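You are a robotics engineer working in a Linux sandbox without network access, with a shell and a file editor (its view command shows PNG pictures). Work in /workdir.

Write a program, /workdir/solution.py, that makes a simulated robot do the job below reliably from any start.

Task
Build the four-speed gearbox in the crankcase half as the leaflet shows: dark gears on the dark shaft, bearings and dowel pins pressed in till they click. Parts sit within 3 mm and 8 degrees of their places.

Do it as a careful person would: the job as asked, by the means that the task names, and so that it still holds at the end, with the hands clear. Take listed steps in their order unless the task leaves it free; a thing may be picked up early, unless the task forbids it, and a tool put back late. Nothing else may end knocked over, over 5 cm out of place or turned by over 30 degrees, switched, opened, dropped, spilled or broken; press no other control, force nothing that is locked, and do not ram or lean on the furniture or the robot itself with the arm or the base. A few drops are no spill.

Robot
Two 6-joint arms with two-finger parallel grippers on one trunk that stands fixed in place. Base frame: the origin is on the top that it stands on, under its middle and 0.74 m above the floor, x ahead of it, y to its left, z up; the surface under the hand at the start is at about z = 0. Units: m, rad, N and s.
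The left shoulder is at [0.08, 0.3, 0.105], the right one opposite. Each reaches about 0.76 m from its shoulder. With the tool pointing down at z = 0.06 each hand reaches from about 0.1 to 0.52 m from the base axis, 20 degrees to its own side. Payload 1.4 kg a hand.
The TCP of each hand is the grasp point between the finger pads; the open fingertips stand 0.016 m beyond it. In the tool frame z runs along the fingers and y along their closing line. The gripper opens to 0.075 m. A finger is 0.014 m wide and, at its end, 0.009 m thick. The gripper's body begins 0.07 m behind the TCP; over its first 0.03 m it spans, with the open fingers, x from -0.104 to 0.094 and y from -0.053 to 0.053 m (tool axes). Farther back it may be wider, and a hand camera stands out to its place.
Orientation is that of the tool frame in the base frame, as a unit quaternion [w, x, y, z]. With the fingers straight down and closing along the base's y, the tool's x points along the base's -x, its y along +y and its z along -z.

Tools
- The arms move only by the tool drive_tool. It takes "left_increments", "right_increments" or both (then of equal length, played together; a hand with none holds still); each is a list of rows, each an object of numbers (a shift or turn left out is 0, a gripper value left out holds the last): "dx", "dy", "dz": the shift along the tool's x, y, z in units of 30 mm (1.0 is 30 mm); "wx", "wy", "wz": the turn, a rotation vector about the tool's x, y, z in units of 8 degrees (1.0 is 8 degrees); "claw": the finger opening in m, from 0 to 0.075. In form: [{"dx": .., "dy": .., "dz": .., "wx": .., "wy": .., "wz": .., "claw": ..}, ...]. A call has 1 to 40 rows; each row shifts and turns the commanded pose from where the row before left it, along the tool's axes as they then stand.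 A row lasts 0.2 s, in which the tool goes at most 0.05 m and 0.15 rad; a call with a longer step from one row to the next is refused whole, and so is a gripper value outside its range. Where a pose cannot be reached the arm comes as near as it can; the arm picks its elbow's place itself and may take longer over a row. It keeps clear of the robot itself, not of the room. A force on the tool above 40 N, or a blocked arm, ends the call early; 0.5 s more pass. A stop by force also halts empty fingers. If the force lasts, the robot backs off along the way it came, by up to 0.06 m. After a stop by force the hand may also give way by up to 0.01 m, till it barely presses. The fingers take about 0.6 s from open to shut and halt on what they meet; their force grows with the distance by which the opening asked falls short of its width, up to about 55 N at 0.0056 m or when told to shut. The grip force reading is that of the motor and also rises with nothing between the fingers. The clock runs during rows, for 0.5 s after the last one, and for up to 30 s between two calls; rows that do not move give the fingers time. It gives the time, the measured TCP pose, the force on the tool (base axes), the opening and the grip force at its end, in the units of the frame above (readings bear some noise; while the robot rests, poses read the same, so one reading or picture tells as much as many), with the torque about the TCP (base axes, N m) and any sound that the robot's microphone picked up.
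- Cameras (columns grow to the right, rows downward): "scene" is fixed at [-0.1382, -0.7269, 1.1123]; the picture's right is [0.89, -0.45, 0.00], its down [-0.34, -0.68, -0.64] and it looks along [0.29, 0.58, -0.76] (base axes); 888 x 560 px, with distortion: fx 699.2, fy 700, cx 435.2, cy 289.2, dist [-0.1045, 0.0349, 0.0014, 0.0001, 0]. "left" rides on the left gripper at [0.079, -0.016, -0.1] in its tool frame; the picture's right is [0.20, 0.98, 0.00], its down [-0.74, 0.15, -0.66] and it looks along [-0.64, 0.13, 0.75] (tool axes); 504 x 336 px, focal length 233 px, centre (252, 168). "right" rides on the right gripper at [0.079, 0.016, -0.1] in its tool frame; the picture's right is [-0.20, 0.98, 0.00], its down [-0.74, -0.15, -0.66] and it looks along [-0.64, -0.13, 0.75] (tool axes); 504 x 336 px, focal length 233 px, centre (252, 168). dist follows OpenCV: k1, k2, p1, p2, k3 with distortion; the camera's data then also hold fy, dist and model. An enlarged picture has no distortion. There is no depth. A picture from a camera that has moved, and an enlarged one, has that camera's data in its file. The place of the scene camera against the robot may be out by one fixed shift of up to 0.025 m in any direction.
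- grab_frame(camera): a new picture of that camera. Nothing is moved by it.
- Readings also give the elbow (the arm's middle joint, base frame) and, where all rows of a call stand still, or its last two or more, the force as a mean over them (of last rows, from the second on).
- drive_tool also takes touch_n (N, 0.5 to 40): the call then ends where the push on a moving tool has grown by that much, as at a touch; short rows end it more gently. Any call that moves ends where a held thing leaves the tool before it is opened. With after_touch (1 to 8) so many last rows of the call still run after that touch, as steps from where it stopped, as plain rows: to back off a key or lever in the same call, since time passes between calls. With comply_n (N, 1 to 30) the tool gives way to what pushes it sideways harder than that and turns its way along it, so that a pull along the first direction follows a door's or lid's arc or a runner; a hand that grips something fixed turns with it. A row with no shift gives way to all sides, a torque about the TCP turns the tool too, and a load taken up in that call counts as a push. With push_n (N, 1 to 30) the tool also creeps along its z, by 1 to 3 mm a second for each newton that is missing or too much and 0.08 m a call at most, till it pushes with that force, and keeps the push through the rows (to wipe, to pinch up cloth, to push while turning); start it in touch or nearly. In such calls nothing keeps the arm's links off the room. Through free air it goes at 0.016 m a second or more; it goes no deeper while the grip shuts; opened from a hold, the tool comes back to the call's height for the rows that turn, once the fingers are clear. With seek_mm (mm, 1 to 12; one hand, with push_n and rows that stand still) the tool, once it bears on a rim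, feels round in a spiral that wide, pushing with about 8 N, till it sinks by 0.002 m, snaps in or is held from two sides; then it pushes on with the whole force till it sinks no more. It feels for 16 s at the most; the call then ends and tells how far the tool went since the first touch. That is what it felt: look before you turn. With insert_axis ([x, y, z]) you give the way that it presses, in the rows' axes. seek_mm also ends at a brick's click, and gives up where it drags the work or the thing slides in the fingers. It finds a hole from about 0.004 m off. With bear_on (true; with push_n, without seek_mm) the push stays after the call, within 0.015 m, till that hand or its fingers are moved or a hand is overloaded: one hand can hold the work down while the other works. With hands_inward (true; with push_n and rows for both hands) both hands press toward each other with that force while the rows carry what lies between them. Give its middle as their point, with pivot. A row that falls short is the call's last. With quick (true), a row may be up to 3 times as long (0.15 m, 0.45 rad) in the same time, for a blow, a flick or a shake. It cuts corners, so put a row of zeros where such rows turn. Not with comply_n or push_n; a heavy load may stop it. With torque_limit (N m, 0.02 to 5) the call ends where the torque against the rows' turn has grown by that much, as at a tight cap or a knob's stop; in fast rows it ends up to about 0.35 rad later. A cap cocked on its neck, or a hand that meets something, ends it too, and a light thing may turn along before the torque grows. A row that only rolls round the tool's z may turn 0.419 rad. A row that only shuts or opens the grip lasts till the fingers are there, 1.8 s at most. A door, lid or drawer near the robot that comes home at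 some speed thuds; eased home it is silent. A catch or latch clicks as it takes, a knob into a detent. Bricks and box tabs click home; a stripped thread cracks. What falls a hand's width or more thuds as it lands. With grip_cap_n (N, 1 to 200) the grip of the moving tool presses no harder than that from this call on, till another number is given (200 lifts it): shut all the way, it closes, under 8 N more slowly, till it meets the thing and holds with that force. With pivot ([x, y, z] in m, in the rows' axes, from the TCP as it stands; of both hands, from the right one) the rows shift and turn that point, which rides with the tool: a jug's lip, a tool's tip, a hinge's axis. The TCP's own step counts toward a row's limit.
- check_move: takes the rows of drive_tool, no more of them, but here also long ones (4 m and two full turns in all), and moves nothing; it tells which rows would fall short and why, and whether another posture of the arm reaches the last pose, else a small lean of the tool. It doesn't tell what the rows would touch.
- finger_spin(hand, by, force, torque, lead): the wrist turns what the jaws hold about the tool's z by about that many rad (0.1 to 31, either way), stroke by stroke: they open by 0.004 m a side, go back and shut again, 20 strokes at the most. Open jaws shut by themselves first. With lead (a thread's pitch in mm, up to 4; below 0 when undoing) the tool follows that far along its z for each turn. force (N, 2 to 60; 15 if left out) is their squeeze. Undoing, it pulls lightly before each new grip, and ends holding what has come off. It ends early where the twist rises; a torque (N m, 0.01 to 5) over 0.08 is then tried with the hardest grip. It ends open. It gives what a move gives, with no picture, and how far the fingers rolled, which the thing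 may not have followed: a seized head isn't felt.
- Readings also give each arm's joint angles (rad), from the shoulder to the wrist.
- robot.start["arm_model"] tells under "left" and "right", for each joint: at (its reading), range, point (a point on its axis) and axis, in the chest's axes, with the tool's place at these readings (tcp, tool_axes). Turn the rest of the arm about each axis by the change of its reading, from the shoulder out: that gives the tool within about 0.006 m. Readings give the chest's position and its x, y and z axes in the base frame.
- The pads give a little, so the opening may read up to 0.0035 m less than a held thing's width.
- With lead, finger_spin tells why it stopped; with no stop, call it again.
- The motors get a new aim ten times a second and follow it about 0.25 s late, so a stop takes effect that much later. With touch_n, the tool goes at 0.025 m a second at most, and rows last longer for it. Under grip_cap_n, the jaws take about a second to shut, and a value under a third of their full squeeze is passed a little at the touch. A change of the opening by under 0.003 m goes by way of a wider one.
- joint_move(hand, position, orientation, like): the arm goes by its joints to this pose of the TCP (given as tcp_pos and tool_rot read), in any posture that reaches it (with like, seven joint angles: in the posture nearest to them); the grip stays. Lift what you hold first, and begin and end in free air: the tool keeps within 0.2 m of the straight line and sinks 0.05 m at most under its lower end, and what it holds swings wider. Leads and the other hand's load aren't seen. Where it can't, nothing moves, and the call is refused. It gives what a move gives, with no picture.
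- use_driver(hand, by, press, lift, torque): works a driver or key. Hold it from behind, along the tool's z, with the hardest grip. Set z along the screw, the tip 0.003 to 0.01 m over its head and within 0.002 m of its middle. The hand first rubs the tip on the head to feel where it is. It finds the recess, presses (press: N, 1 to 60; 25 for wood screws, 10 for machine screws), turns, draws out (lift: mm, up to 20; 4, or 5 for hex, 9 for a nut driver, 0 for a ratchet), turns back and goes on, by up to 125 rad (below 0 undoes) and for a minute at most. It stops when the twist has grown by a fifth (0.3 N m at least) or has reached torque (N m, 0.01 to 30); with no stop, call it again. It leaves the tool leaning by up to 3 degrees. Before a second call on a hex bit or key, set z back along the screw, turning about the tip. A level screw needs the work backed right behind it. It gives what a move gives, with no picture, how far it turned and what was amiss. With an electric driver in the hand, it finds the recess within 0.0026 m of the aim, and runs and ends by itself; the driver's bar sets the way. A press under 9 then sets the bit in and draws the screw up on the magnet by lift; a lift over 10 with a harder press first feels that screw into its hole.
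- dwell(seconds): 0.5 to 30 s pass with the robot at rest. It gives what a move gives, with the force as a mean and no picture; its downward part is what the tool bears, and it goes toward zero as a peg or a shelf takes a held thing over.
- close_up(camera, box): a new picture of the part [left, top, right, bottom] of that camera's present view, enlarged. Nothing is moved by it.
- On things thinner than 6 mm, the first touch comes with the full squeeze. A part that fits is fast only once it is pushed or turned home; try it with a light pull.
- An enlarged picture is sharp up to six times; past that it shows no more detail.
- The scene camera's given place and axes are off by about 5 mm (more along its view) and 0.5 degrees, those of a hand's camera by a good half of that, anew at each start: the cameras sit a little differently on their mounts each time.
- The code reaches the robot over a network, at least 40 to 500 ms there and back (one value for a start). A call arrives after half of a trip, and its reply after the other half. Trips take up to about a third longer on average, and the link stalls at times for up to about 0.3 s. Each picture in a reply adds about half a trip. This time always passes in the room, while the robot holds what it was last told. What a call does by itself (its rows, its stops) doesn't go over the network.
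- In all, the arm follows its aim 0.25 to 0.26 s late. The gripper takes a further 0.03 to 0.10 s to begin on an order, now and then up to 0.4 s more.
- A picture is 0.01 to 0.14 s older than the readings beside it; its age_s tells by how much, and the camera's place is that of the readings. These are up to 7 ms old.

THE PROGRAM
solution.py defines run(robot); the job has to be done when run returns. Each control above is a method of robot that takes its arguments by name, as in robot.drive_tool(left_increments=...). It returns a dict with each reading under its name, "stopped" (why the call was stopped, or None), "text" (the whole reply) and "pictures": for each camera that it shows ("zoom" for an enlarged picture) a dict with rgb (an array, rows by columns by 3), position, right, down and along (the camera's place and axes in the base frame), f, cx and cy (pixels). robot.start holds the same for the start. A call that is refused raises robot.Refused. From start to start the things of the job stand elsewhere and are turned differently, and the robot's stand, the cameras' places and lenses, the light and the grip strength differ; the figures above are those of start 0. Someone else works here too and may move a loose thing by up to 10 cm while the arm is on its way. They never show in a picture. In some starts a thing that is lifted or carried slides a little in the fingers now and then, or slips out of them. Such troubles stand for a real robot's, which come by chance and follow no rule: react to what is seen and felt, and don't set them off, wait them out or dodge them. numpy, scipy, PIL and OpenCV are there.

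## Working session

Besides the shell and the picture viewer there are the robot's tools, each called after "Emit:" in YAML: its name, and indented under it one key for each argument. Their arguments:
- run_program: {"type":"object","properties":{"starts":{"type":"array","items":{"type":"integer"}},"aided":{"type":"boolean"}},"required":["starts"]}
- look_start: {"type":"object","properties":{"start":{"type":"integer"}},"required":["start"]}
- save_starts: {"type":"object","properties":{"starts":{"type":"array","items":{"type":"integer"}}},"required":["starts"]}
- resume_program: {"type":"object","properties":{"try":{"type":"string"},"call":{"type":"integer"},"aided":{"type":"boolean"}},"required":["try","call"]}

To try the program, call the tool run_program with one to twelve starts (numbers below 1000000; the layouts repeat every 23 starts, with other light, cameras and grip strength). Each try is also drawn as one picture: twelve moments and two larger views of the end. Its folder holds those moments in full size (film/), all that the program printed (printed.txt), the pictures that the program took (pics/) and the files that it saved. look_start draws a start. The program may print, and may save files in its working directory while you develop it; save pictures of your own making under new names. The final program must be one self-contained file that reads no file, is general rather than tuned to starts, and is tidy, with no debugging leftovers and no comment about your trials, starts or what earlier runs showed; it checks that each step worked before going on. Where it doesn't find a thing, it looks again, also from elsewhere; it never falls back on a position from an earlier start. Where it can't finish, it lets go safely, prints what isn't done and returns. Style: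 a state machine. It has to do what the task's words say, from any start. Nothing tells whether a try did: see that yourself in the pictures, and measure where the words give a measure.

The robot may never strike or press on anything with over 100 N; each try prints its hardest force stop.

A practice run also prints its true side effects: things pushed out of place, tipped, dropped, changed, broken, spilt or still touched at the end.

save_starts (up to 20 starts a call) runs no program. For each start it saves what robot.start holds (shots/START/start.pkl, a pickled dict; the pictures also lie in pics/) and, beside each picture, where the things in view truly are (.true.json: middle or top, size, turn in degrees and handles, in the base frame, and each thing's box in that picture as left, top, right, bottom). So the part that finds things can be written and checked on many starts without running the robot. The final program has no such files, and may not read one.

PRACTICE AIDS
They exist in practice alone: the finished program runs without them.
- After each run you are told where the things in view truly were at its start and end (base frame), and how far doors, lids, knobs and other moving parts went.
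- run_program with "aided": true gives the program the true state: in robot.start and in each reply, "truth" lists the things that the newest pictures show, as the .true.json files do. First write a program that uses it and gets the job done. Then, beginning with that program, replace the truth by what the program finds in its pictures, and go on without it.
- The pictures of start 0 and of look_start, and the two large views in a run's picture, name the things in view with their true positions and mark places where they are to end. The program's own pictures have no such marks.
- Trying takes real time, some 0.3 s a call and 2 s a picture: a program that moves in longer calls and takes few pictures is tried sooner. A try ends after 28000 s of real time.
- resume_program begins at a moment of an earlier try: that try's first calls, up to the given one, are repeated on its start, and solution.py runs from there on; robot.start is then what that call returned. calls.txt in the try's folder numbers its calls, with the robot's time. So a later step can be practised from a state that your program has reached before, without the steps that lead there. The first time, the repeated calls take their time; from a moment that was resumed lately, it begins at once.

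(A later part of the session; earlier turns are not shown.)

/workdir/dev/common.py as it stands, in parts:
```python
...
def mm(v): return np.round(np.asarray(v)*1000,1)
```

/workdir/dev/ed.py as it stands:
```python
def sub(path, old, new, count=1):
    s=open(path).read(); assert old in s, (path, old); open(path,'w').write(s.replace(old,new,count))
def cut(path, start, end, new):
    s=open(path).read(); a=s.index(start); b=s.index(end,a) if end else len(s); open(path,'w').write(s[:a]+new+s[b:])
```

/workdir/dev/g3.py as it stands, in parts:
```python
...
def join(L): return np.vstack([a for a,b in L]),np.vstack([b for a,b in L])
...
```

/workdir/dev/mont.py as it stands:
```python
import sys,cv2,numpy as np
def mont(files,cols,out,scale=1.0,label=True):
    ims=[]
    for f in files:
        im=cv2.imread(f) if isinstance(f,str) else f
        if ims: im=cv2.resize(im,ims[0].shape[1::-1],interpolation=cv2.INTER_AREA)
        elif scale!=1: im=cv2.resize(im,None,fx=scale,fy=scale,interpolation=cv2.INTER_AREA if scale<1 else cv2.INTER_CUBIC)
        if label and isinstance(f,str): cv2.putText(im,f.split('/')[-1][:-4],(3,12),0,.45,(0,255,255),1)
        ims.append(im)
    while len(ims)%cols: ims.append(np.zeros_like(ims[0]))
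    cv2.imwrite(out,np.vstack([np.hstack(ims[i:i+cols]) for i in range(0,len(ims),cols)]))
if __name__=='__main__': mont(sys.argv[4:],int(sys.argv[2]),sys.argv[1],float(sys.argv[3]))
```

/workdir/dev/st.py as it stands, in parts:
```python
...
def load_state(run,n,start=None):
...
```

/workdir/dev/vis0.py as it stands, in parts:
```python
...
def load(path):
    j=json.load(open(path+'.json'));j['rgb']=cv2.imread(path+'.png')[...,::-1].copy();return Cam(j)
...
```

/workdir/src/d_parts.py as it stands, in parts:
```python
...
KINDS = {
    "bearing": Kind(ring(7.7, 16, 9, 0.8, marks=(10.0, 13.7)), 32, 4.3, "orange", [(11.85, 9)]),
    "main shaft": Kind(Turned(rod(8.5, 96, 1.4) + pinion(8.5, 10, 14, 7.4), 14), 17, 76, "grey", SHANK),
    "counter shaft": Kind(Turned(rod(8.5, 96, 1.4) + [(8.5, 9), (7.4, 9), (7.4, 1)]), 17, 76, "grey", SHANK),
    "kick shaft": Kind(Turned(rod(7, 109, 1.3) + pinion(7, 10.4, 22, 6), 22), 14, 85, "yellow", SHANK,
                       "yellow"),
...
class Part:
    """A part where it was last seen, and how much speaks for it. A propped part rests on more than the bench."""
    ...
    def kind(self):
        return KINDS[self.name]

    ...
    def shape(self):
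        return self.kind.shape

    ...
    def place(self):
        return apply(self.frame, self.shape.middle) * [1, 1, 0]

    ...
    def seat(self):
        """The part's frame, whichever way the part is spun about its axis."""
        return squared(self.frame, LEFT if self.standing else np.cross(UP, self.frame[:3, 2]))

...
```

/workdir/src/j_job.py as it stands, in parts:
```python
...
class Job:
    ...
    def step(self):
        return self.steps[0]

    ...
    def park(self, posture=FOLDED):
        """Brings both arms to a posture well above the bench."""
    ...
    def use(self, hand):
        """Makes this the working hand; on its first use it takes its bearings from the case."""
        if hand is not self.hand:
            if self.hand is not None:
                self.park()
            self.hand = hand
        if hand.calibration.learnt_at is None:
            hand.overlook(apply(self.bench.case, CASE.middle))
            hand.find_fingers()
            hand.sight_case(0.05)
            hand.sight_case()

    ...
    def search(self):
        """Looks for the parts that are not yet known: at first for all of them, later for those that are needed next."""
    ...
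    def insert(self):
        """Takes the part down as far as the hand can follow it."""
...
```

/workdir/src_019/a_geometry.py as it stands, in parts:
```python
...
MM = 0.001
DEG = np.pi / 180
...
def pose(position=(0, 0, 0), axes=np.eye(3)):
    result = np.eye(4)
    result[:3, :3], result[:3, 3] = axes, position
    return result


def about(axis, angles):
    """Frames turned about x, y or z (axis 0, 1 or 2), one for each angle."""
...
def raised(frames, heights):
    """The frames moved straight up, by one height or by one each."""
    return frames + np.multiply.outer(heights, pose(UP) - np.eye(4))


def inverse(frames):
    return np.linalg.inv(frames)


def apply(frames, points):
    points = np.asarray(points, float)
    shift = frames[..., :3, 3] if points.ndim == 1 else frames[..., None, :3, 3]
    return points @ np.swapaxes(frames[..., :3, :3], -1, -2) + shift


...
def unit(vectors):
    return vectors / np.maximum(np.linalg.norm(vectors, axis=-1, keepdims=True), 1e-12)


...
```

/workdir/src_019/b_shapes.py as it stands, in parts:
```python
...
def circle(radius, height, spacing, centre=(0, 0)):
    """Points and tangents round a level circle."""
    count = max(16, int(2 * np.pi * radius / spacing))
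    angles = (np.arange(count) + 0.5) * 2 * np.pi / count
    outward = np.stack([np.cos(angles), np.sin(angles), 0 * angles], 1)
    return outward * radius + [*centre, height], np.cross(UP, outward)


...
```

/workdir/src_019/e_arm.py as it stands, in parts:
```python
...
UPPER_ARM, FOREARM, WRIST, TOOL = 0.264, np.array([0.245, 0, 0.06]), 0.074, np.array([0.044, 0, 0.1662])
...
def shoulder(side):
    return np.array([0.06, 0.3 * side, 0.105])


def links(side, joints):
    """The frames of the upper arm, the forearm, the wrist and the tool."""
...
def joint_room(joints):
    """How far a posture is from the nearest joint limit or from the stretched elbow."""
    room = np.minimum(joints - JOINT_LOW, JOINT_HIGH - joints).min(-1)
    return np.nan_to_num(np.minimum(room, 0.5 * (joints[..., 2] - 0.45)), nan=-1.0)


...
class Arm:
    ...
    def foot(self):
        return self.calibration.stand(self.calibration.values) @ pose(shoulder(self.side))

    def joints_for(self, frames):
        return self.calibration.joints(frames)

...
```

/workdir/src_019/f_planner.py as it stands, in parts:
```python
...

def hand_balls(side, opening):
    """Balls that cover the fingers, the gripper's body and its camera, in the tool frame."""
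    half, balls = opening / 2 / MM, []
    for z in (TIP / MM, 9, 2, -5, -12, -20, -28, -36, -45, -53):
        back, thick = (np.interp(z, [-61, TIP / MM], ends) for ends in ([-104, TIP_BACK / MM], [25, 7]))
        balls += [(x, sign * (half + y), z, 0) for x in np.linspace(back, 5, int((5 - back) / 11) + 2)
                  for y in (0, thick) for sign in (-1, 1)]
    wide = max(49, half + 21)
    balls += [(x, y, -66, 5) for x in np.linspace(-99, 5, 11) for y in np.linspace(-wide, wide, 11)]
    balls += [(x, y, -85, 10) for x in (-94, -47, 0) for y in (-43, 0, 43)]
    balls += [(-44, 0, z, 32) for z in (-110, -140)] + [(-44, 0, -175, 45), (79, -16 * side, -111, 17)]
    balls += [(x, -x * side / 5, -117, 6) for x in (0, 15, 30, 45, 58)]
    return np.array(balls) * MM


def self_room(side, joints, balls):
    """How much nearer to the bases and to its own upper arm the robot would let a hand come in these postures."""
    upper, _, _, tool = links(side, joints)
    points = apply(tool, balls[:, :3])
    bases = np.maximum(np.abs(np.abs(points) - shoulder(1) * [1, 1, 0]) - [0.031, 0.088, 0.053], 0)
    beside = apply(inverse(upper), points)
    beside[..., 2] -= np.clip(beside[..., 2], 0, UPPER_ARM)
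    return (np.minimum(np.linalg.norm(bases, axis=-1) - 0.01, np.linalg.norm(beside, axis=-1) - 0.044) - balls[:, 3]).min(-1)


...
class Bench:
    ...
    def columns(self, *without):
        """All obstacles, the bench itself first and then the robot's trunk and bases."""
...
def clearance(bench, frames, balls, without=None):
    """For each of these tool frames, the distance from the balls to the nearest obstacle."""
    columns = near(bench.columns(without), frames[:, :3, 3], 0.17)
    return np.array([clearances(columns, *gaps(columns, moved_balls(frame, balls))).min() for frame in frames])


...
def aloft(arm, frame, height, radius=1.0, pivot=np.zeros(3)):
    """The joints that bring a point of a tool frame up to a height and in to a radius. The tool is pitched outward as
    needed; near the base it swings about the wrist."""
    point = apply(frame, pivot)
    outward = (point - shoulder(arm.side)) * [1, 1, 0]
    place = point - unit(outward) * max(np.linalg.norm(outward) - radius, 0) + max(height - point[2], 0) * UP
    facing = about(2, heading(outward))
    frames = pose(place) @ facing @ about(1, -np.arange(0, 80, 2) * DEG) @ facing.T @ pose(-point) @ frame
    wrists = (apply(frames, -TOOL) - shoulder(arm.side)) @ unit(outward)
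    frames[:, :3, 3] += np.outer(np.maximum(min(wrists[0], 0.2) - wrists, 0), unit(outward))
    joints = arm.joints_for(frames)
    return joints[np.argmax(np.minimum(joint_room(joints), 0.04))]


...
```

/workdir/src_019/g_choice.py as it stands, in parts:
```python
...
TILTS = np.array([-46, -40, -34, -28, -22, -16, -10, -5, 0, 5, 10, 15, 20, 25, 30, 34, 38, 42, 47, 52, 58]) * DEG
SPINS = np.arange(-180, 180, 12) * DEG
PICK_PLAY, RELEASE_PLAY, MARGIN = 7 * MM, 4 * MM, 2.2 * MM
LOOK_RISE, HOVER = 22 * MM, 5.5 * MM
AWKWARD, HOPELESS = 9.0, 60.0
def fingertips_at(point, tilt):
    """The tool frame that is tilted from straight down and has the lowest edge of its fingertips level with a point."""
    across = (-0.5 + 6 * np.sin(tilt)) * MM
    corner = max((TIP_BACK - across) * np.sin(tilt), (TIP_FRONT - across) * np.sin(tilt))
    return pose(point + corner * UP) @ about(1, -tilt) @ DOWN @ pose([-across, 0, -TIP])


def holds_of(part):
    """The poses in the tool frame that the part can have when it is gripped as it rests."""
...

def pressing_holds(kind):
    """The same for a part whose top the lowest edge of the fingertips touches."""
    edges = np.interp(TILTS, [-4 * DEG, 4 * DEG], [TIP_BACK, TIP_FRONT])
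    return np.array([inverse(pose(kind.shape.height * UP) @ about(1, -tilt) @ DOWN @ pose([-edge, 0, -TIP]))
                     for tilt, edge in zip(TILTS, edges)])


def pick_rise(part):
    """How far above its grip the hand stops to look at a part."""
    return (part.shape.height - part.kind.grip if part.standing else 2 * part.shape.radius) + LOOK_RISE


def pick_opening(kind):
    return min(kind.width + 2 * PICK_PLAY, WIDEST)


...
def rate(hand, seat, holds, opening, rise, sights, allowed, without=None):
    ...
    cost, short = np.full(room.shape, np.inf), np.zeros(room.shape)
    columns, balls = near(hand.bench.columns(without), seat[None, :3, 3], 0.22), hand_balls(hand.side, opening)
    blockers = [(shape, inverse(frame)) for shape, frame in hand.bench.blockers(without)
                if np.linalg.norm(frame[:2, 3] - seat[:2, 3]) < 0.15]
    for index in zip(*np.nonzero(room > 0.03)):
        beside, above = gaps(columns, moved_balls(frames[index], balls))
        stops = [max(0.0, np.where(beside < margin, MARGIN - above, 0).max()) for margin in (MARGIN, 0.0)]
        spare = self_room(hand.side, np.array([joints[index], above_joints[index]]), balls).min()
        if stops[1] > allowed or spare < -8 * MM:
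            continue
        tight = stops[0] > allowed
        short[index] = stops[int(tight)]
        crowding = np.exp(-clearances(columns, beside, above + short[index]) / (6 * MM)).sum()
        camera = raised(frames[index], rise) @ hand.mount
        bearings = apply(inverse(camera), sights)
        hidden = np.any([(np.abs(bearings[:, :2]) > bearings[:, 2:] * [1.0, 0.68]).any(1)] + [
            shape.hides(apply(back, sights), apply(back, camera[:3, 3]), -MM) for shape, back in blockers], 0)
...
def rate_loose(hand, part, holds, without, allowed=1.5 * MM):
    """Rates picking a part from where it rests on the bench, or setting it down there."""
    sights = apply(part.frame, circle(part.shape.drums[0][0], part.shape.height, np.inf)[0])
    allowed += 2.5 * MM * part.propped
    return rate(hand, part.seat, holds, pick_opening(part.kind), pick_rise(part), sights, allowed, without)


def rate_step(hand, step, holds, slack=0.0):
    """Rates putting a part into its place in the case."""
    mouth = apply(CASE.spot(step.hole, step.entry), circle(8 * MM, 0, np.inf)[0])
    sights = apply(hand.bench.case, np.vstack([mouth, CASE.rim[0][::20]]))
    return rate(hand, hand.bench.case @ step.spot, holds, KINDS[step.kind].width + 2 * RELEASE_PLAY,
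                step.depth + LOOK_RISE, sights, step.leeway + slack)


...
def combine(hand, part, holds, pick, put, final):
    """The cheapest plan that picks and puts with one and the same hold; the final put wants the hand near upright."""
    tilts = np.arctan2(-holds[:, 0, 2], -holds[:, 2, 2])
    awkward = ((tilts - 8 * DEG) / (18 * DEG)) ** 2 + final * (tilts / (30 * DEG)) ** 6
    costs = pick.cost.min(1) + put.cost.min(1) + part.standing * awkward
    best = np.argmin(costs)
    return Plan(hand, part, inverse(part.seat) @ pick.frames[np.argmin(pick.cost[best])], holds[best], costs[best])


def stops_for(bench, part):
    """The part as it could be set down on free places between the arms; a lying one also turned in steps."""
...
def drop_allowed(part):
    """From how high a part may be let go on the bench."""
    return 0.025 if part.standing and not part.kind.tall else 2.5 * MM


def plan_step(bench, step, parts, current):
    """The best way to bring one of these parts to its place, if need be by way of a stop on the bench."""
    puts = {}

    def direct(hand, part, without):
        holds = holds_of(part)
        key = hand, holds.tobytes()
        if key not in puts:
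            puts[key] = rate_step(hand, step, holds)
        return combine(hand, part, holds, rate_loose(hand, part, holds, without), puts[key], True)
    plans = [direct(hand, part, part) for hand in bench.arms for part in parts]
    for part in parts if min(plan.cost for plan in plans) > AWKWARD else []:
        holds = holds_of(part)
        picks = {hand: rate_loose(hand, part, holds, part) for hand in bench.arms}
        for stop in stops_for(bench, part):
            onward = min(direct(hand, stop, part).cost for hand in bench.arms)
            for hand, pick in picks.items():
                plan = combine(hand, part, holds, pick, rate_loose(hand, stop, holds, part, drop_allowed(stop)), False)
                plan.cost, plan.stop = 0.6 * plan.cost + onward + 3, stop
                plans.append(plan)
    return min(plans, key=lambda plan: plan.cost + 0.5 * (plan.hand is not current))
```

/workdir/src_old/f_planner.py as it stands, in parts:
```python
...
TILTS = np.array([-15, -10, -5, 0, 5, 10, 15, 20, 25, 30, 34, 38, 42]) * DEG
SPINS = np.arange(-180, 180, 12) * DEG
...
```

Emit:
run_program:
  starts: [0,5]

```text
start 0: the program ran to its end; ended at 248 s after 812 calls; force stops 0; side effects: none; picture: runs/021_start0/film.png
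truly, at the start (base frame, m): dark main shaft middle [0.454, -0.117, 0.054], turned -103.0 degrees; bright counter shaft middle [0.442, -0.17, 0.054], turned -103.0 degrees; shift drum middle [0.491, 0.189, 0.041], turned 25.0 degrees; kick starter shaft middle [0.128, -0.043, 0.055], turned -97.0 degrees; white-ringed bright gear middle [0.428, 0.307, 0.008], turned 132.0 degrees; red-ringed bright gear middle [0.2, 0.047, 0.008], turned -175.0 degrees; red-ringed dark gear middle [0.488, 0.405, 0.008], turned -76.0 degrees; yellow-ringed bright gear middle [0.221, 0.172, 0.008], turned -97.0 degrees; yellow-ringed dark gear middle [0.314, 0.418, 0.008], turned 12.0 degrees; blue-ringed bright gear middle [0.218, 0.43, 0.008], turned -145.0 degrees; blue-ringed dark gear middle [0.232, 0.308, 0.008], turned -35.0 degrees; spacer ring middle [0.245, -0.255, 0.005], turned 31.0 degrees; bronze bush middle [0.127, -0.142, 0.007], turned 177.0 degrees; spacer ring middle [0.175, -0.056, 0.005], turned 90.0 degrees; bronze bush middle [0.198, -0.154, 0.007], turned -169.0 degrees; shaft bearing middle [0.252, -0.108, 0.005], turned -18.0 degrees
truly, at the end (base frame, m): dark main shaft middle [0.454, -0.117, 0.054], turned -103.0 degrees; bright counter shaft middle [0.442, -0.17, 0.054], turned -103.0 degrees; shift drum middle [0.491, 0.189, 0.041], turned 25.0 degrees; kick starter shaft middle [0.128, -0.043, 0.055], turned -97.0 degrees; white-ringed bright gear middle [0.428, 0.307, 0.008], turned 132.0 degrees; red-ringed bright gear middle [0.2, 0.047, 0.008], turned -175.0 degrees; red-ringed dark gear middle [0.488, 0.405, 0.008], turned -76.0 degrees; yellow-ringed bright gear middle [0.221, 0.172, 0.008], turned -97.0 degrees; yellow-ringed dark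 gear middle [0.314, 0.418, 0.008], turned 12.0 degrees; blue-ringed bright gear middle [0.218, 0.43, 0.008], turned -145.0 degrees; blue-ringed dark gear middle [0.232, 0.308, 0.008], turned -35.0 degrees; spacer ring middle [0.245, -0.255, 0.005], turned 31.0 degrees; bronze bush middle [0.127, -0.142, 0.007], turned 177.0 degrees; spacer ring middle [0.175, -0.056, 0.005], turned 90.0 degrees; bronze bush middle [0.198, -0.154, 0.007], turned -169.0 degrees; shaft bearing middle [0.252, -0.108, 0.005], turned -18.0 degrees
811 600.7761416435242

start 5: the program ran to its end; ended at 89 s after 1130 calls; force stops 0; side effects: none; picture: runs/021_start5/film.png
truly, at the start (base frame, m): dark main shaft middle [0.462, -0.058, 0.054], turned -90.0 degrees; bright counter shaft middle [0.462, -0.113, 0.054], turned -90.0 degrees; shift drum middle [0.553, -0.156, 0.041], turned -18.0 degrees; kick starter shaft middle [0.253, -0.145, 0.055], turned -15.0 degrees; white-ringed bright gear middle [0.125, 0.083, 0.008], turned 61.0 degrees; red-ringed bright gear middle [0.357, 0.317, 0.008], turned 164.0 degrees; red-ringed dark gear middle [0.425, 0.276, 0.008], turned -65.0 degrees; yellow-ringed bright gear middle [0.464, 0.359, 0.008], turned -138.0 degrees; yellow-ringed dark gear middle [0.286, 0.433, 0.008], turned -50.0 degrees; blue-ringed bright gear middle [0.224, 0.12, 0.008], turned 33.0 degrees; spacer ring middle [0.498, -0.294, 0.005], turned 58.0 degrees; bronze bush middle [0.256, -0.004, 0.007], turned -62.0 degrees; spacer ring middle [0.313, -0.052, 0.005], turned 97.0 degrees; bronze bush middle [0.2, -0.181, 0.007], turned 77.0 degrees; shaft bearing middle [0.172, -0.254, 0.005], turned -63.0 degrees; dowel pin middle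 [0.35, -0.177, 0.011], turned 165.0 degrees
truly, at the end (base frame, m): dark main shaft middle [0.462, -0.058, 0.054], turned -90.0 degrees; bright counter shaft middle [0.462, -0.113, 0.054], turned -90.0 degrees; shift drum middle [0.553, -0.156, 0.041], turned -18.0 degrees; kick starter shaft middle [0.253, -0.145, 0.055], turned -15.0 degrees; white-ringed bright gear middle [0.125, 0.083, 0.008], turned 61.0 degrees; red-ringed bright gear middle [0.357, 0.317, 0.008], turned 164.0 degrees; red-ringed dark gear middle [0.425, 0.276, 0.008], turned -65.0 degrees; yellow-ringed bright gear middle [0.464, 0.359, 0.008], turned -138.0 degrees; yellow-ringed dark gear middle [0.286, 0.433, 0.008], turned -50.0 degrees; blue-ringed bright gear middle [0.224, 0.12, 0.008], turned 33.0 degrees; spacer ring middle [0.498, -0.294, 0.005], turned 58.0 degrees; bronze bush middle [0.256, -0.004, 0.007], turned -62.0 degrees; spacer ring middle [0.313, -0.052, 0.005], turned 97.0 degrees; bronze bush middle [0.2, -0.181, 0.007], turned 77.0 degrees; shaft bearing middle [0.172, -0.254, 0.005], turned -63.0 degrees; dowel pin middle [0.35, -0.177, 0.011], turned 165.0 degrees
1129 600.4483363628387
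```

```bash
cd /workdir; cp /tmp/solution_020.py solution.py; cat > dev/p1.py <<'E'
from common import *
import re,collections
P=pickle.load(open('/workdir/runs/021_start0/probe.pkl','rb'))+pickle.load(open('/workdir/runs/021_start5/probe.pkl','rb'))
C=collections.Counter(re.sub(r'[-\d.]+','#',t)[:150] for _,_,t in P)
for k,v in C.most_common(8): print(v,k)
for _,_,t in P[:3]: print(t[:600])
E
cd dev; python3 p1.py
```

```text
616 every row is in reach
53 right hand would fall short: row #, #, #, # (row #: the arm would meet the robot's body; short by # m and # rad; no clear posture reaches the last pos
49 right hand would fall short: row #, #, # (row #: the arm would meet the robot's body; short by # m and # rad; no clear posture reaches the last pose f
48 right hand would fall short: row #, #, #, #, #, # (row #: the arm would meet the robot's body; short by # m and # rad; no clear posture reaches the la
47 left hand would fall short: row #, #, #, #, #, #, # (row #: the arm would meet the robot's body; short by # m and # rad; no clear posture reaches the 
45 left hand would fall short: row #, #, #, # (row #: the arm would meet the robot's body; short by # m and # rad; no clear posture reaches the last pose
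45 right hand would fall short: row #, #, #, #, #, #, # (row #: the arm would meet the robot's body; short by # m and # rad; no clear posture reaches the
45 left hand would fall short: row #, #, # (row #: the arm would meet the robot's body; short by # m and # rad; no clear posture reaches the last pose fr
left hand would fall short: row 17, 18, 19, 20, 21, 22, 23, 24, 25, 26, 27 (row 17: the arm would meet the robot's body; short by 0.008 m and 0.0 rad; no clear posture reaches the last pose from here)
right hand would fall short: row 23, 24, 25, 26, 27 (row 23: the arm would meet the robot's body; short by 0.006 m and 0.0 rad; no clear posture reaches the last pose from here)
left hand would fall short: row 20, 21, 22, 23, 24, 25, 26, 27 (row 20: the arm would meet the robot's body; short by 0.004 m and 0.0 rad; no clear posture reaches the last pose from here)
```

```bash
cd /workdir/dev; cat > p2.py <<'E'
from common import *
import re,collections
P=pickle.load(open('/workdir/runs/021_start0/probe.pkl','rb'))+pickle.load(open('/workdir/runs/021_start5/probe.pkl','rb'))
B=[];OK=[];odd=collections.Counter()
for side,qs,t in P:
    if 'every row' in t: OK.append((side,qs[-1]));continue
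    m=re.search(r'\(row (\d+): (.*?);',t)
    if not m: odd[t[:60]]+=1;continue
    k=int(m.group(1))-3;odd[m.group(2),min(k,3)]+=1
    if k>=3 and 'body' in m.group(2): B.append((side,(qs[k]+qs[k-1])/2))
if __name__=='__main__':
    print(odd,len(B),len(OK))
    s=np.array([self_room(sd,q,hand_balls(sd,0.055)) for sd,q in B])*1000
    print('boundary',np.percentile(s,[0,2,10,25,50,75,90,98,100]))
    s2=np.array([self_room(sd,q,hand_balls(sd,0.055)) for sd,q in OK])*1000
    print('ok',np.percentile(s2,[0,2,10,25,50]))
    im=np.full((900,1800,3),255,np.uint8)
    for (sd,q),v in zip(B,s):
        T=links(sd,q)[-1];w=apply(T,-TOOL)-shoulder(sd);p=T[:3,3]-shoulder(sd)
        col=(0,0,255) if v>12 else (255,0,0) if v<-8 else (0,160,0)
        cv2.circle(im,(int(100+p[0]*2200),int(450-p[1]*sd*2200)),3,col,-1)
        cv2.circle(im,(int(700+np.hypot(*w[:2])*2200),int(800-(w[2]+.105)*2200)),3,col,-1)
        cv2.circle(im,(int(1550+q[1]*300),int(1300-q[2]*400)),3,col,-1)
    cv2.imwrite('a.png',im)
E
python3 p2.py
```

```text
Counter({("the arm would meet the robot's body", 3): 1188, ("the arm would meet the robot's body", 2): 67, ("the arm would meet the robot's body", 0): 44, ("the arm would meet the robot's body", 1): 18, ("the arm would meet the robot's body", -1): 7}) 1188 616
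boundary [-15.16  -6.81  -2.97   0.03   2.8    5.55   7.85  13.61  91.89]
ok [-10.    -2.95   2.84   9.05  18.97]
```

View /workdir/dev/a.png

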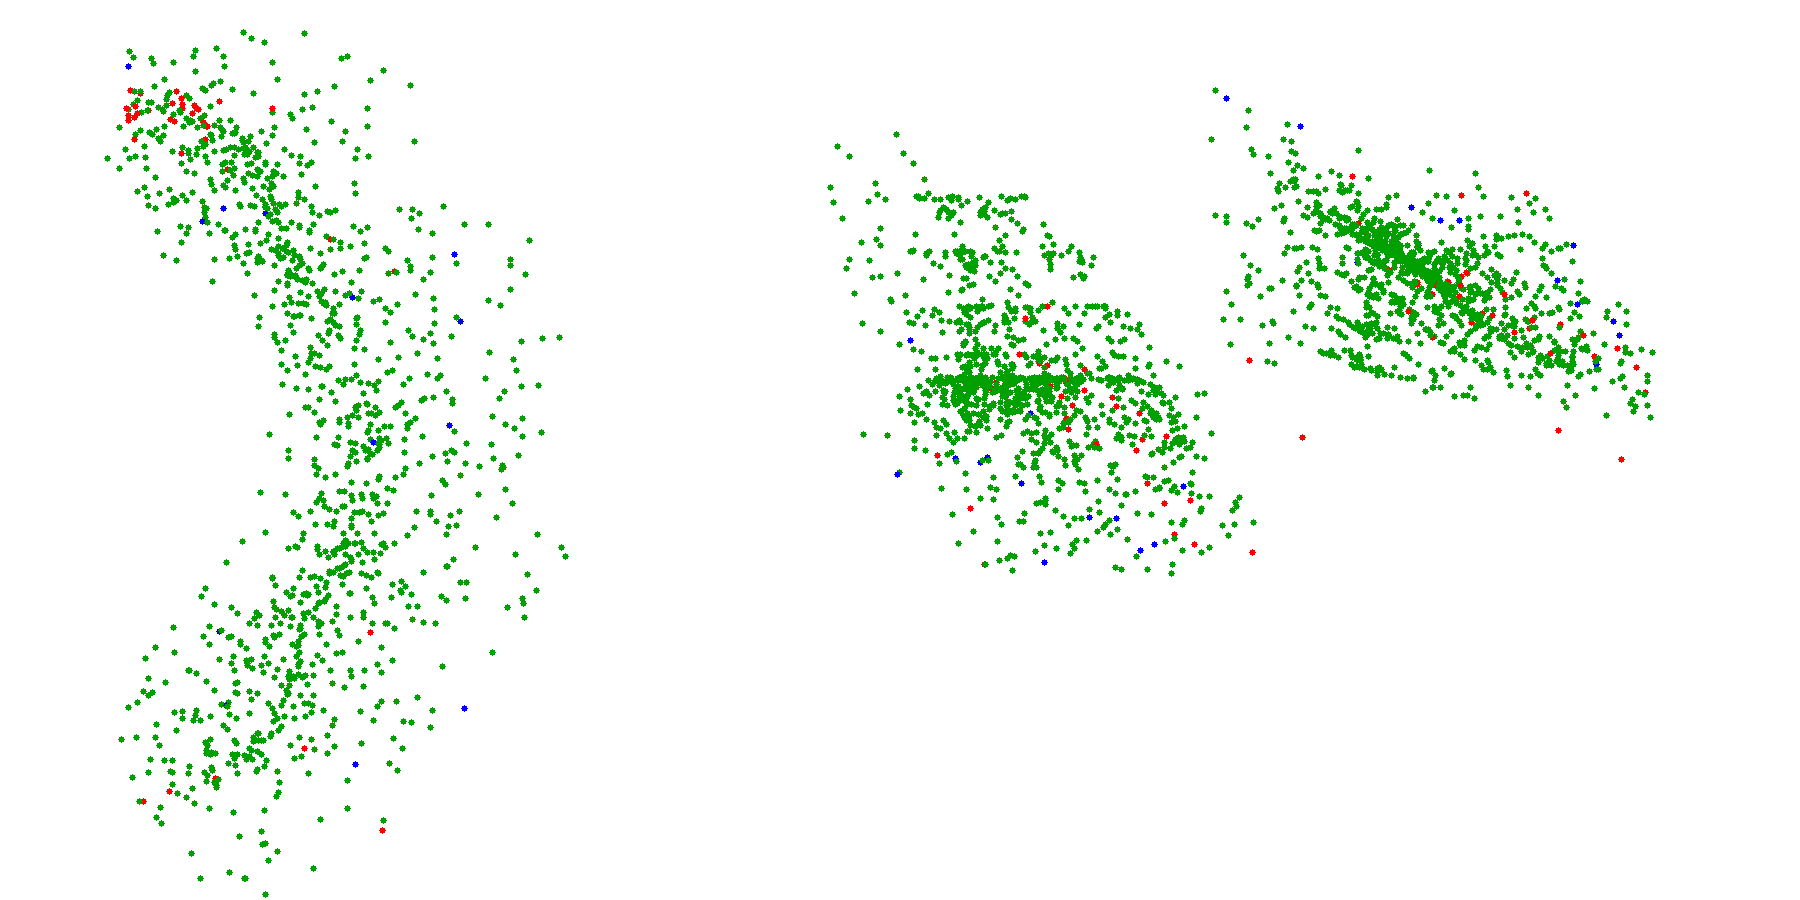

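```bash
cd /workdir/dev; cat > p3.py <<'E'
from p2 import *
def terms(side,q,balls):
    upper,_,_,tool=links(side,q);pts=apply(tool,balls[:,:3])
    rel=np.abs(pts)-shoulder(1)*[1,1,0]
    bases=np.linalg.norm(np.maximum(np.abs(rel)-[0.031,0.088,0.053],0),axis=-1)-.01-balls[:,3]
    b=apply(inverse(upper),pts);z=b[:,2].copy();c=b.copy();c[:,2]-=np.clip(z,0,UPPER_ARM)
    up=np.linalg.norm(c,axis=-1)-.044-balls[:,3]
    if bases.min()<up.min(): i=bases.argmin();return 'base',i,bases[i],rel[i]
    i=up.argmin();return 'upper',i,up[i],b[i]
D=collections.defaultdict(list)
for sd,q in B:
    balls=hand_balls(sd,.055);t,i,v,p=terms(sd,q,balls);b=balls[i]*1000
    g='cam' if b[0]>10 and b[2]<-100 else 'finger' if b[2]>-60 else 'plate' if b[2]>-70 else 'body' if b[2]>-100 else 'motor'
    D[t,g].append(np.r_[v*1000,p*1000*[1,sd if t=='upper' else 1,1],b[:3]])
im=np.full((900,1800,3),255,np.uint8)
for k,v in D.items():
    v=np.array(v);print(k,len(v),np.percentile(v[:,0],[2,10,50,90,98]))
    for r in v:
        c=np.clip(r[0]/10,-1,1);col=(int(255*max(-c,0)),int(160*(1-abs(c))),int(255*max(c,0)))
        if k[0]=='base': cv2.circle(im,(int(100+r[1]*3),int(450-r[2]*3)),3,col,-1);cv2.circle(im,(int(500+r[1]*3),int(700-r[3]*3)),3,col,-1)
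        else: cv2.circle(im,(int(1000+r[1]*3),int(450-r[2]*3)),3,col,-1);cv2.circle(im,(int(1500+r[1]*3),int(700-r[3]*3)),3,col,-1)
cv2.imwrite('a.png',im)
E
python3 p3.py
```

```text
('upper', 'body') 130 [-6.14 -3.83  0.74  5.4  10.86]
('upper', 'finger') 94 [1.61 3.13 5.53 8.21 9.66]
('upper', 'plate') 114 [-1.68 -0.05  2.93  5.81  6.58]
('base', 'finger') 394 [-6.81 -2.98  2.4  10.68 15.26]
('upper', 'cam') 334 [-5.57 -1.69  3.79  6.92  8.28]
('base', 'cam') 42 [-11.3   -4.36  -0.34   8.27  11.22]
('base', 'body') 18 [-9.11 -7.97 -2.38  8.11 10.76]
('base', 'plate') 57 [-9.25 -6.48 -0.56 10.13 12.77]
('upper', 'motor') 5 [-8.16 -8.08 -5.22  9.96 14.11]
```

View /workdir/dev/a.png

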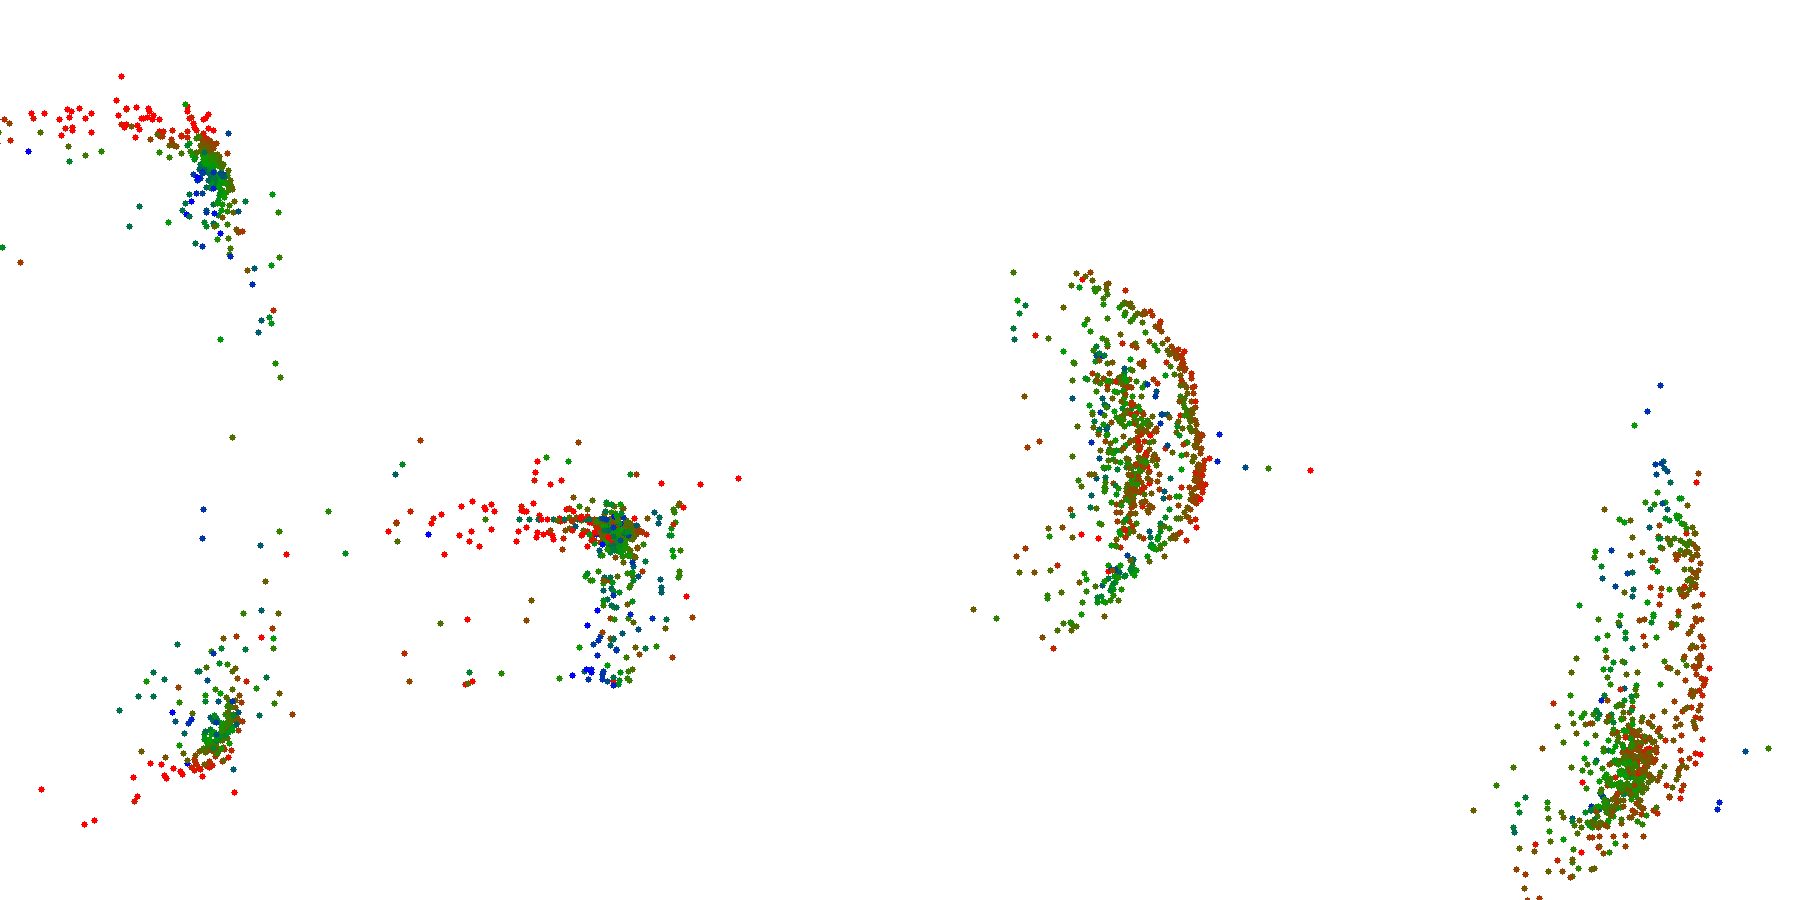

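```bash
cd /workdir/dev; cat > p4.py <<'E'
from p2 import *
from scipy.optimize import least_squares
def prep(L):
    A,U=[],[]
    for sd,q in L:
        balls=hand_balls(sd,.055);upper,_,_,tool=links(sd,q);pts=apply(tool,balls[:,:3])
        A.append(np.abs(pts)-shoulder(1)*[1,1,0]);U.append(apply(inverse(upper),pts)*[1,sd,1])
    return np.array(A)*1000,np.array(U)*1000,balls*1000
A,U,balls=prep(B);A2,U2,_=prep(OK)
cam=(balls[:,0]>10)&(balls[:,2]<-100);fing=balls[:,2]>-60
def room(p,A,U):
    hx,hy,zc,hz,m,ru,gc,gf,z0,tap=p
    b=np.linalg.norm(np.maximum(np.abs(A-[0,0,zc])-[hx,hy,hz],0),axis=-1)-m
    c=U.copy();c[...,2]-=np.clip(c[...,2],z0,264)
    u=np.linalg.norm(c,axis=-1)-ru+tap*np.clip(U[...,2],0,264)/100
    return (np.minimum(b,u)-balls[:,3]-gc*cam-gf*fing).min(-1)
p0=np.array([31,98,25,28,8,46,0,0,0,0.])
for free in ([0,1,2,3,4,5],[0,1,2,3,4,5,6,7],range(10)):
    free=list(free)
    def f(x): p=p0.copy();p[free]=x;return room(p,A,U)
    r=least_squares(f,p0[free],loss='soft_l1',f_scale=2,diff_step=None,x_scale=1);p=p0.copy();p[free]=r.x
    print(p,np.percentile(r.fun,[1,5,25,50,75,95,99]),np.percentile(room(p,A2,U2),[0,1,3]))
E
python3 p4.py
```

```text
[ 41.72 109.96   9.66  53.19  -0.29  47.23   0.     0.     0.     0.  ] [-9.72 -6.62 -1.87  0.29  1.42  4.17  6.43] [-9.03 -4.8  -2.06]
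[ 45.09 111.43  32.52  33.77  -6.08  44.6    2.46   6.02   0.     0.  ] [-8.75 -4.86 -0.97  0.06  0.91  3.91  6.46] [-8.85 -4.62 -1.48]
[ 45.   111.5   24.71  40.92  -6.15  44.55   3.07   6.09  -0.13   3.85] [-7.81 -4.93 -0.97  0.06  0.87  3.96  6.4 ] [-6.35 -3.   -0.46]
```

```bash
cd /workdir; python3 - <<'E'
import sys; sys.path.insert(0,'/workdir/dev')
from ed import *
sub('src/f_planner.py','[0.031, 0.088, 0.053], 0)','[0.037, 0.105, 0.058], 0)')
sub('src/f_planner.py','np.linalg.norm(bases, axis=-1) - 0.01, np.linalg.norm(beside, axis=-1) - 0.044','np.linalg.norm(bases, axis=-1) - 0.005, np.linalg.norm(beside, axis=-1) - 0.047')
E
cd dev; cat > p5.py <<'E'
from st import *
job=load_state('020_start28',10);b=job.bench;h=job.hands[0]
part=next(p for p in b.loose if p.name=='blue dark gear');print(mm(part.place),mm(h.foot[:3,3]))
holds=holds_of(part);seats=part.seat@about(2,SPINS);frames=seats@inverse(holds)[:,None]
balls=hand_balls(h.side,pick_opening(part.kind))
q=h.joints_for(frames);qa=h.joints_for(raised(frames,pick_rise(part)))
jr=np.minimum(joint_room(q),joint_room(qa))
R=rate_loose(h,part,holds,part)
print('     ',' '.join(f'{int(round(s/DEG)):4d}' for s in SPINS))
for i,t in enumerate(TILTS):
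    print(f'{t/DEG:5.0f}',' '.join(f'{1000*self_room(1,np.array([q[i,j],qa[i,j]]),balls).min():3.0f}{"*" if np.isfinite(R.cost[i,j]) else " "}' if jr[i,j]>0.03 else '   .' for j in range(len(SPINS))))
E
python3 p5.py
```

```text
[137.2 380.6   0. ] [ 88.7 306.5 101.8]
      -180 -168 -156 -144 -132 -120 -108  -96  -84  -72  -60  -48  -36  -24  -12    0   12   24   36   48   60   72   84   96  108  120  132  144  156  168
  -46 -36     .    . -46  -60  -63  -52  -35  -42  -36  -27  -16   -5   -5   -3    1   -1   -5   -5   -5   -5   -5   -5   -5   -5   -8  -10  -10  -15  -27 
  -40 -36     .    . -50  -64     . -55  -40  -38  -34  -27  -19   -7   -5   -2   -1   -1   -4   -5   -5   -5   -5   -5   -5   -5   -6  -10  -10  -17  -29 
  -34 -37     .    .    .    .    .    . -47  -43  -35  -27  -20  -11   -5*  -2*  -3*  -5*  -6*  -5*  -5*  -5*  -5   -5   -5   -5   -5   -8  -10  -20  -29 
  -28 -37  -44     .    .    .    .    . -52  -48  -37  -28  -20  -13   -5*  -2*  -5*  -9  -12  -12  -11   -7*  -5   -5   -5   -5   -5   -5  -13  -22  -29 
  -22 -38  -46     .    .    .    .    . -55  -45  -39  -29  -21  -15   -8   -1*  -6* -12  -18  -20  -19  -15   -9   -5   -5   -5   -5   -6  -16  -22  -29 
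  -16 -37  -49  -51     .    .    .    . -50  -50  -40  -28  -21  -17  -11   -4*  -5* -15  -23  -28  -29  -24  -16   -6   -5   -5   -5  -10  -18  -24  -28 
  -10 -35  -48  -49  -50     .    .    . -49  -47  -40  -28  -20  -19  -14   -8   -2* -15  -27  -36  -39  -33  -22   -9   -5   -5   -5  -14  -20  -25  -27 
   -5 -37  -48  -49     .    .    .    .    . -45  -42  -30  -20  -19  -18  -12   -5* -14  -29  -42  -48  -40  -26  -11   -5   -5   -9  -18  -23  -24  -27 
    0 -38  -43     .    .    .    .    .    . -46  -39  -32  -21  -18  -20  -17  -12  -11  -28  -45  -57  -45  -28  -11   -5   -7  -16  -22  -24  -22  -26 
    5 -36     .    .    .    .    .    .    .    . -37  -32  -23  -17  -21  -22  -18  -12  -25  -44  -62  -46  -28  -10   -6  -15  -22  -25  -24  -21  -28 
   10    .    .    .    .    .    .    .    .    .    . -31  -24  -19  -21  -25  -24  -19  -20  -39  -53  -44  -25   -7  -13  -22  -27  -27  -22  -22  -28 
   15    .    .    .    .    .    .    .    .    .    .    . -25  -20  -19  -26  -29  -26  -19  -36  -56  -43  -22  -11  -21  -28  -31  -27  -21  -23  -27 
   20    .    .    .    .    .    .    .    .    .    .    .    . -22  -20  -26  -33  -33  -26  -32  -58  -44  -25  -18  -28  -34  -33  -26  -21  -23     .
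   25    .    .    .    .    .    .    .    .    .    .    .    . -22  -21  -25  -35  -38  -33  -26  -54  -42  -28  -24  -33  -38  -33  -24  -21     .    .
   30    .    .    .    .    .    .    .    .    .    .    .    .    . -22  -26  -35  -41  -37  -27  -47  -44  -32  -27  -37  -39  -33  -24     .    .    .
   34    .    .    .    .    .    .    .    .    .    .    .    .    .    . -27  -37  -40  -37  -29  -40  -44  -35  -28  -38  -38  -33     .    .    .    .
   38    .    .    .    .    .    .    .    .    .    .    .    .    .    .    . -37  -42  -40  -32  -40     . -38  -34  -39  -40     .    .    .    .    .
   42    .    .    .    .    .    .    .    .    .    .    .    .    .    .    .    .    .    .    .    . -48     .    .    .    .    .    .    .    .    .
   47    .    .    .    .    .    .    .    .    .    .    .    .    .    .    .    .    .    .    .    .    .    .    .    .    .    .    .    .    .    .
   52    .    .    .    .    .    .    .    .    .    .    .    .    .    .    .    .    .    .    .    .    .    .    .    .    .    .    .    .    .    .
   58    .    .    .    .    .    .    .    .    .    .    .    .    .    .    .    .    .    .    .    .    .    .    .    .    .    .    .    .    .    .
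```

```bash
cd /workdir/dev; cat > p6.py <<'E'
from st import *
job=load_state('020_start28',10);b=job.bench;h=job.hands[0]
part=next(p for p in b.loose if p.name=='blue dark gear')
balls=hand_balls(h.side,pick_opening(part.kind));cols=b.columns(part)
for roll in (0,-4,4,-7,7,-12,12):
  for shift in (0,3):
    res=[]
    for t in np.arange(-46,20,4):
        lift=abs(np.sin(roll*DEG))*(pick_opening(part.kind)/2+5*MM)
        T=raised(about(0,roll*DEG)@pose([shift*MM,0,0])@fingertips_at(np.zeros(3),t*DEG),part.kind.grip+lift*.7)
        sp=np.arange(-60,60,4)*DEG
        F=part.seat@about(2,sp)@T
        for f,s in zip(F,sp):
            q=h.joints_for(raised(f,np.array([0,.015,.034])))
            if joint_room(q).min()>.03: res.append((1000*self_room(1,q,balls).min(),t,s/DEG,1000*clearance(b,f[None],balls,part)[0]))
    res=np.array([r for r in res if r[3]>.5]);print(roll,shift,res[np.argsort(-res[:,0])[:3]].round(1).tolist())
E
python3 p6.py
```

```text
0 0 [[-0.0, -18.0, -8.0, 2.5], [-0.3, -22.0, -8.0, 2.5], [-1.1, -14.0, -4.0, 2.5]]
0 3 [[1.8, -22.0, -12.0, 2.5], [1.1, -18.0, -8.0, 2.5], [0.8, -26.0, -12.0, 2.5]]
-4 0 [[4.3, -14.0, 0.0, 1.7], [4.1, -18.0, 0.0, 1.7], [3.9, -38.0, 4.0, 1.6]]
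-4 3 [[6.3, -38.0, 4.0, 1.6], [6.0, -38.0, 0.0, 1.6], [5.7, -34.0, 0.0, 1.7]]
4 0 [[-5.0, -38.0, 56.0, 1.6], [-5.0, -38.0, 52.0, 1.6], [-5.0, -38.0, 44.0, 1.6]]
4 3 [[-3.7, -38.0, 24.0, 1.6], [-4.2, -38.0, 20.0, 1.6], [-4.6, -38.0, 28.0, 1.6]]
-7 0 [[5.3, -14.0, 4.0, 1.1], [5.1, -18.0, 4.0, 1.1], [4.9, -22.0, 4.0, 1.1]]
-7 3 [[8.3, -14.0, 4.0, 1.1], [8.0, -18.0, 4.0, 1.1], [7.7, -22.0, 4.0, 1.1]]
7 0 [[-5.0, -34.0, 44.0, 1.1], [-5.0, -34.0, 40.0, 1.1], [-5.0, -34.0, 52.0, 1.1]]
7 3 [[-5.0, -34.0, 40.0, 1.1], [-5.0, -34.0, 36.0, 1.1], [-5.0, -34.0, 48.0, 1.1]]Traceback (most recent call last):
  File "/workdir/dev/p6.py", line 16, in <module>
    res=np.array([r for r in res if r[3]>.5]);print(roll,shift,res[np.argsort(-res[:,0])[:3]].round(1).tolist())
                                                                               ~~~^^^^^
IndexError: too many indices for array: array is 1-dimensional, but 2 were indexed
```

```bash
cd /workdir; cat > /tmp/e3.py <<'E'
import sys; sys.path.insert(0,'/workdir/dev')
from ed import *
F,G,J='src/f_planner.py','src/g_choice.py','src/j_job.py'
sub(F,'''    """The joints that bring a point of a tool frame up to a height and in to a radius. The tool is pitched outward as
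    needed; near the base it swings about the wrist."""''','''    """The joints that bring a point of a tool frame up to a height and in to a radius. The tool is pitched outward as
    needed; near the base it swings about the wrist and gives way outward as it rises."""''')
sub(F,'''    joints = arm.joints_for(frames)
    return joints[np.argmax(np.minimum(joint_room(joints), 0.04))]
''','''    frame = frames[np.argmax(np.minimum(joint_room(arm.joints_for(frames)), 0.04))]
    joints = arm.joints_for(pose(np.outer(np.linspace(0, min(0.6 * (place - point)[2], 0.05), 8), unit(outward))) @ frame)
    room = np.minimum(self_room(arm.side, joints, hand_balls(arm.side, 0.055)), 0.015)
    return joints[np.argmax(np.nan_to_num(room, nan=-1) + np.minimum(joint_room(joints), 0.02))]
''')
sub(F,'def hand_balls(','@cache\ndef hand_balls(')
sub(G,'''def pressing_holds(''','''def cramped_holds(part):
    """More holds for a low part close to an arm's base: the hand leans to either side and stays a little back."""
    lift = 0.7 * np.sin(LEAN) * (pick_opening(part.kind) / 2 + 5 * MM)
    point = np.array([0.13 * part.shape.radius, 0, part.kind.grip + lift])
    return np.array([inverse(pose(point) @ about(0, side * LEAN) @ fingertips_at(np.zeros(3), tilt))
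                     for side in (-1, 1) for tilt in TILTS[TILTS < 20 * DEG]])


def pressing_holds(''')
sub(G,'SPINS = np.arange(-180, 180, 12) * DEG\n','SPINS, LEAN = np.arange(-180, 180, 12) * DEG, 6.5 * DEG\n')
sub(G,'spare < -8 * MM','spare < -3 * MM')
sub(G,'''+ final * (tilts / (30 * DEG)) ** 6
''','''+ final * (tilts / (30 * DEG)) ** 6 + 2 * (holds[:, 1, 2] / LEAN) ** 2
''')
cut(G,'def plan_step(',None,'''def holds_for(bench, part):
    cramped = min(np.linalg.norm((part.place - arm.foot[:3, 3])[:2]) for arm in bench.arms) < 0.125
    low = part.tidy and part.shape.height < 0.03
    return np.vstack([holds_of(part), cramped_holds(part)]) if cramped and low else holds_of(part)


def plan_step(bench, step, parts, current, early=False):
    """The best way to bring one of these parts to its place, if need be by way of a stop on the bench; a part that is
    fetched early goes no farther than that."""
    puts = {}

    def direct(hand, part, without):
        holds = holds_for(bench, part)
        key = hand, holds.tobytes()
        if key not in puts:
            puts[key] = rate_step(hand, step, holds)
        return combine(hand, part, holds, rate_loose(hand, part, holds, without), puts[key], True)
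    plans = [] if early else [direct(hand, part, part) for hand in bench.arms for part in parts]
    for part in parts if all(plan.cost > AWKWARD for plan in plans) else []:
        holds = holds_for(bench, part)
        picks = {hand: rate_loose(hand, part, holds, part) for hand in bench.arms}
        for stop in stops_for(bench, part):
            onward = min(direct(hand, stop, part).cost for hand in bench.arms)
            for hand, pick in picks.items():
                plan = combine(hand, part, holds, pick, rate_loose(hand, stop, holds, part, drop_allowed(stop)), False)
                plan.cost, plan.stop = 0.6 * plan.cost + onward + 3, stop
                plans.append(plan)
    return min(plans, key=lambda plan: plan.cost + 0.5 * (plan.hand is not current))


def pick_cost(bench, part):
    return min(rate_loose(hand, part, holds_of(part), part).cost.min() for hand in bench.arms)


def hemmed_in(bench, step):
    """The loose parts that will be much harder to pick once a step's tall part stands in the case."""
    tall, later = Part(step.kind, bench.case @ step.spot), copy(bench)
    later.built = [*bench.built, tall]
    return [part for part in bench.loose if tall.shape.height > 0.05 and part.name != tall.name and not part.in_holder
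            and np.linalg.norm(part.place - tall.place) < 0.16 and pick_cost(later, part) > max(pick_cost(bench, part) + 2, 4)]
''')
sub(J,'''            if self.hand is not None:
                self.park()
            self.hand = hand''','''            self.park()
            self.hand = hand''')
E
python3 /tmp/e3.py; sed -n 1,16p src/a_geometry.py
```

```text
"""Builds the four-speed gearbox in the crankcase half, in the leaflet's order."""
from contextlib import suppress
from dataclasses import dataclass, replace
from enum import Enum, auto
from itertools import product

import cv2
import numpy as np
from scipy.spatial import ConvexHull
from scipy.spatial.transform import Rotation

MM = 0.001
DEG = np.pi / 180
AHEAD, LEFT, UP = np.eye(3)
```

```bash
cd /workdir; sed -i 's/^from dataclasses import dataclass, replace/from copy import copy\nfrom dataclasses import dataclass, replace/; s/^from itertools import product/from functools import cache\nfrom itertools import product/' src/a_geometry.py; cd dev; cat > p7.py <<'E'
from st import *
import os
runs={}
for f in sorted(glob.glob('/workdir/runs/0[12]*_start*/state02.pkl')):
    r=f.split('/')[3]
    if int(r[:3])>=13: runs[int(r.split('start')[1])%23]=r
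for L in sorted(runs):
    try: job=load_state(runs[L],2)
    except Exception as e: print(L,e);continue
    b=job.bench;out=[]
    for step in job.steps:
        cand=[p for p in b.loose if p.name==step.kind]
        if KINDS[step.kind].shape.height>0.05:
            tall=Part(step.kind,b.case@step.spot);later=copy(b);later.built=[*b.built,tall]
            for p in b.loose:
                if p.name!=tall.name and not p.in_holder and np.linalg.norm(p.place-tall.place)<0.16:
                    a,c=pick_cost(b,p),pick_cost(later,p)
                    if c>a+0.7: out.append(f'{step.kind[:7]}>{p.name}{mm(p.place[:2]-b.case[:2,3]).round()} {a:.1f}->{c:.1f}')
        if cand: b.loose.remove(cand[0])
        b.built.append(Part(step.kind,b.case@step.spot))
    print(L,'; '.join(out),flush=True)
E
time python3 p7.py
```

```text
0 
1 
2 
3 
4 
5 
6 
7 
8 
9 
10 
11 
12 
13 
14 
15 
16 
17 
18 
19 
20 
21 
22 
real	6m32.248s
user	6m21.902s
sys	0m0.361s
```

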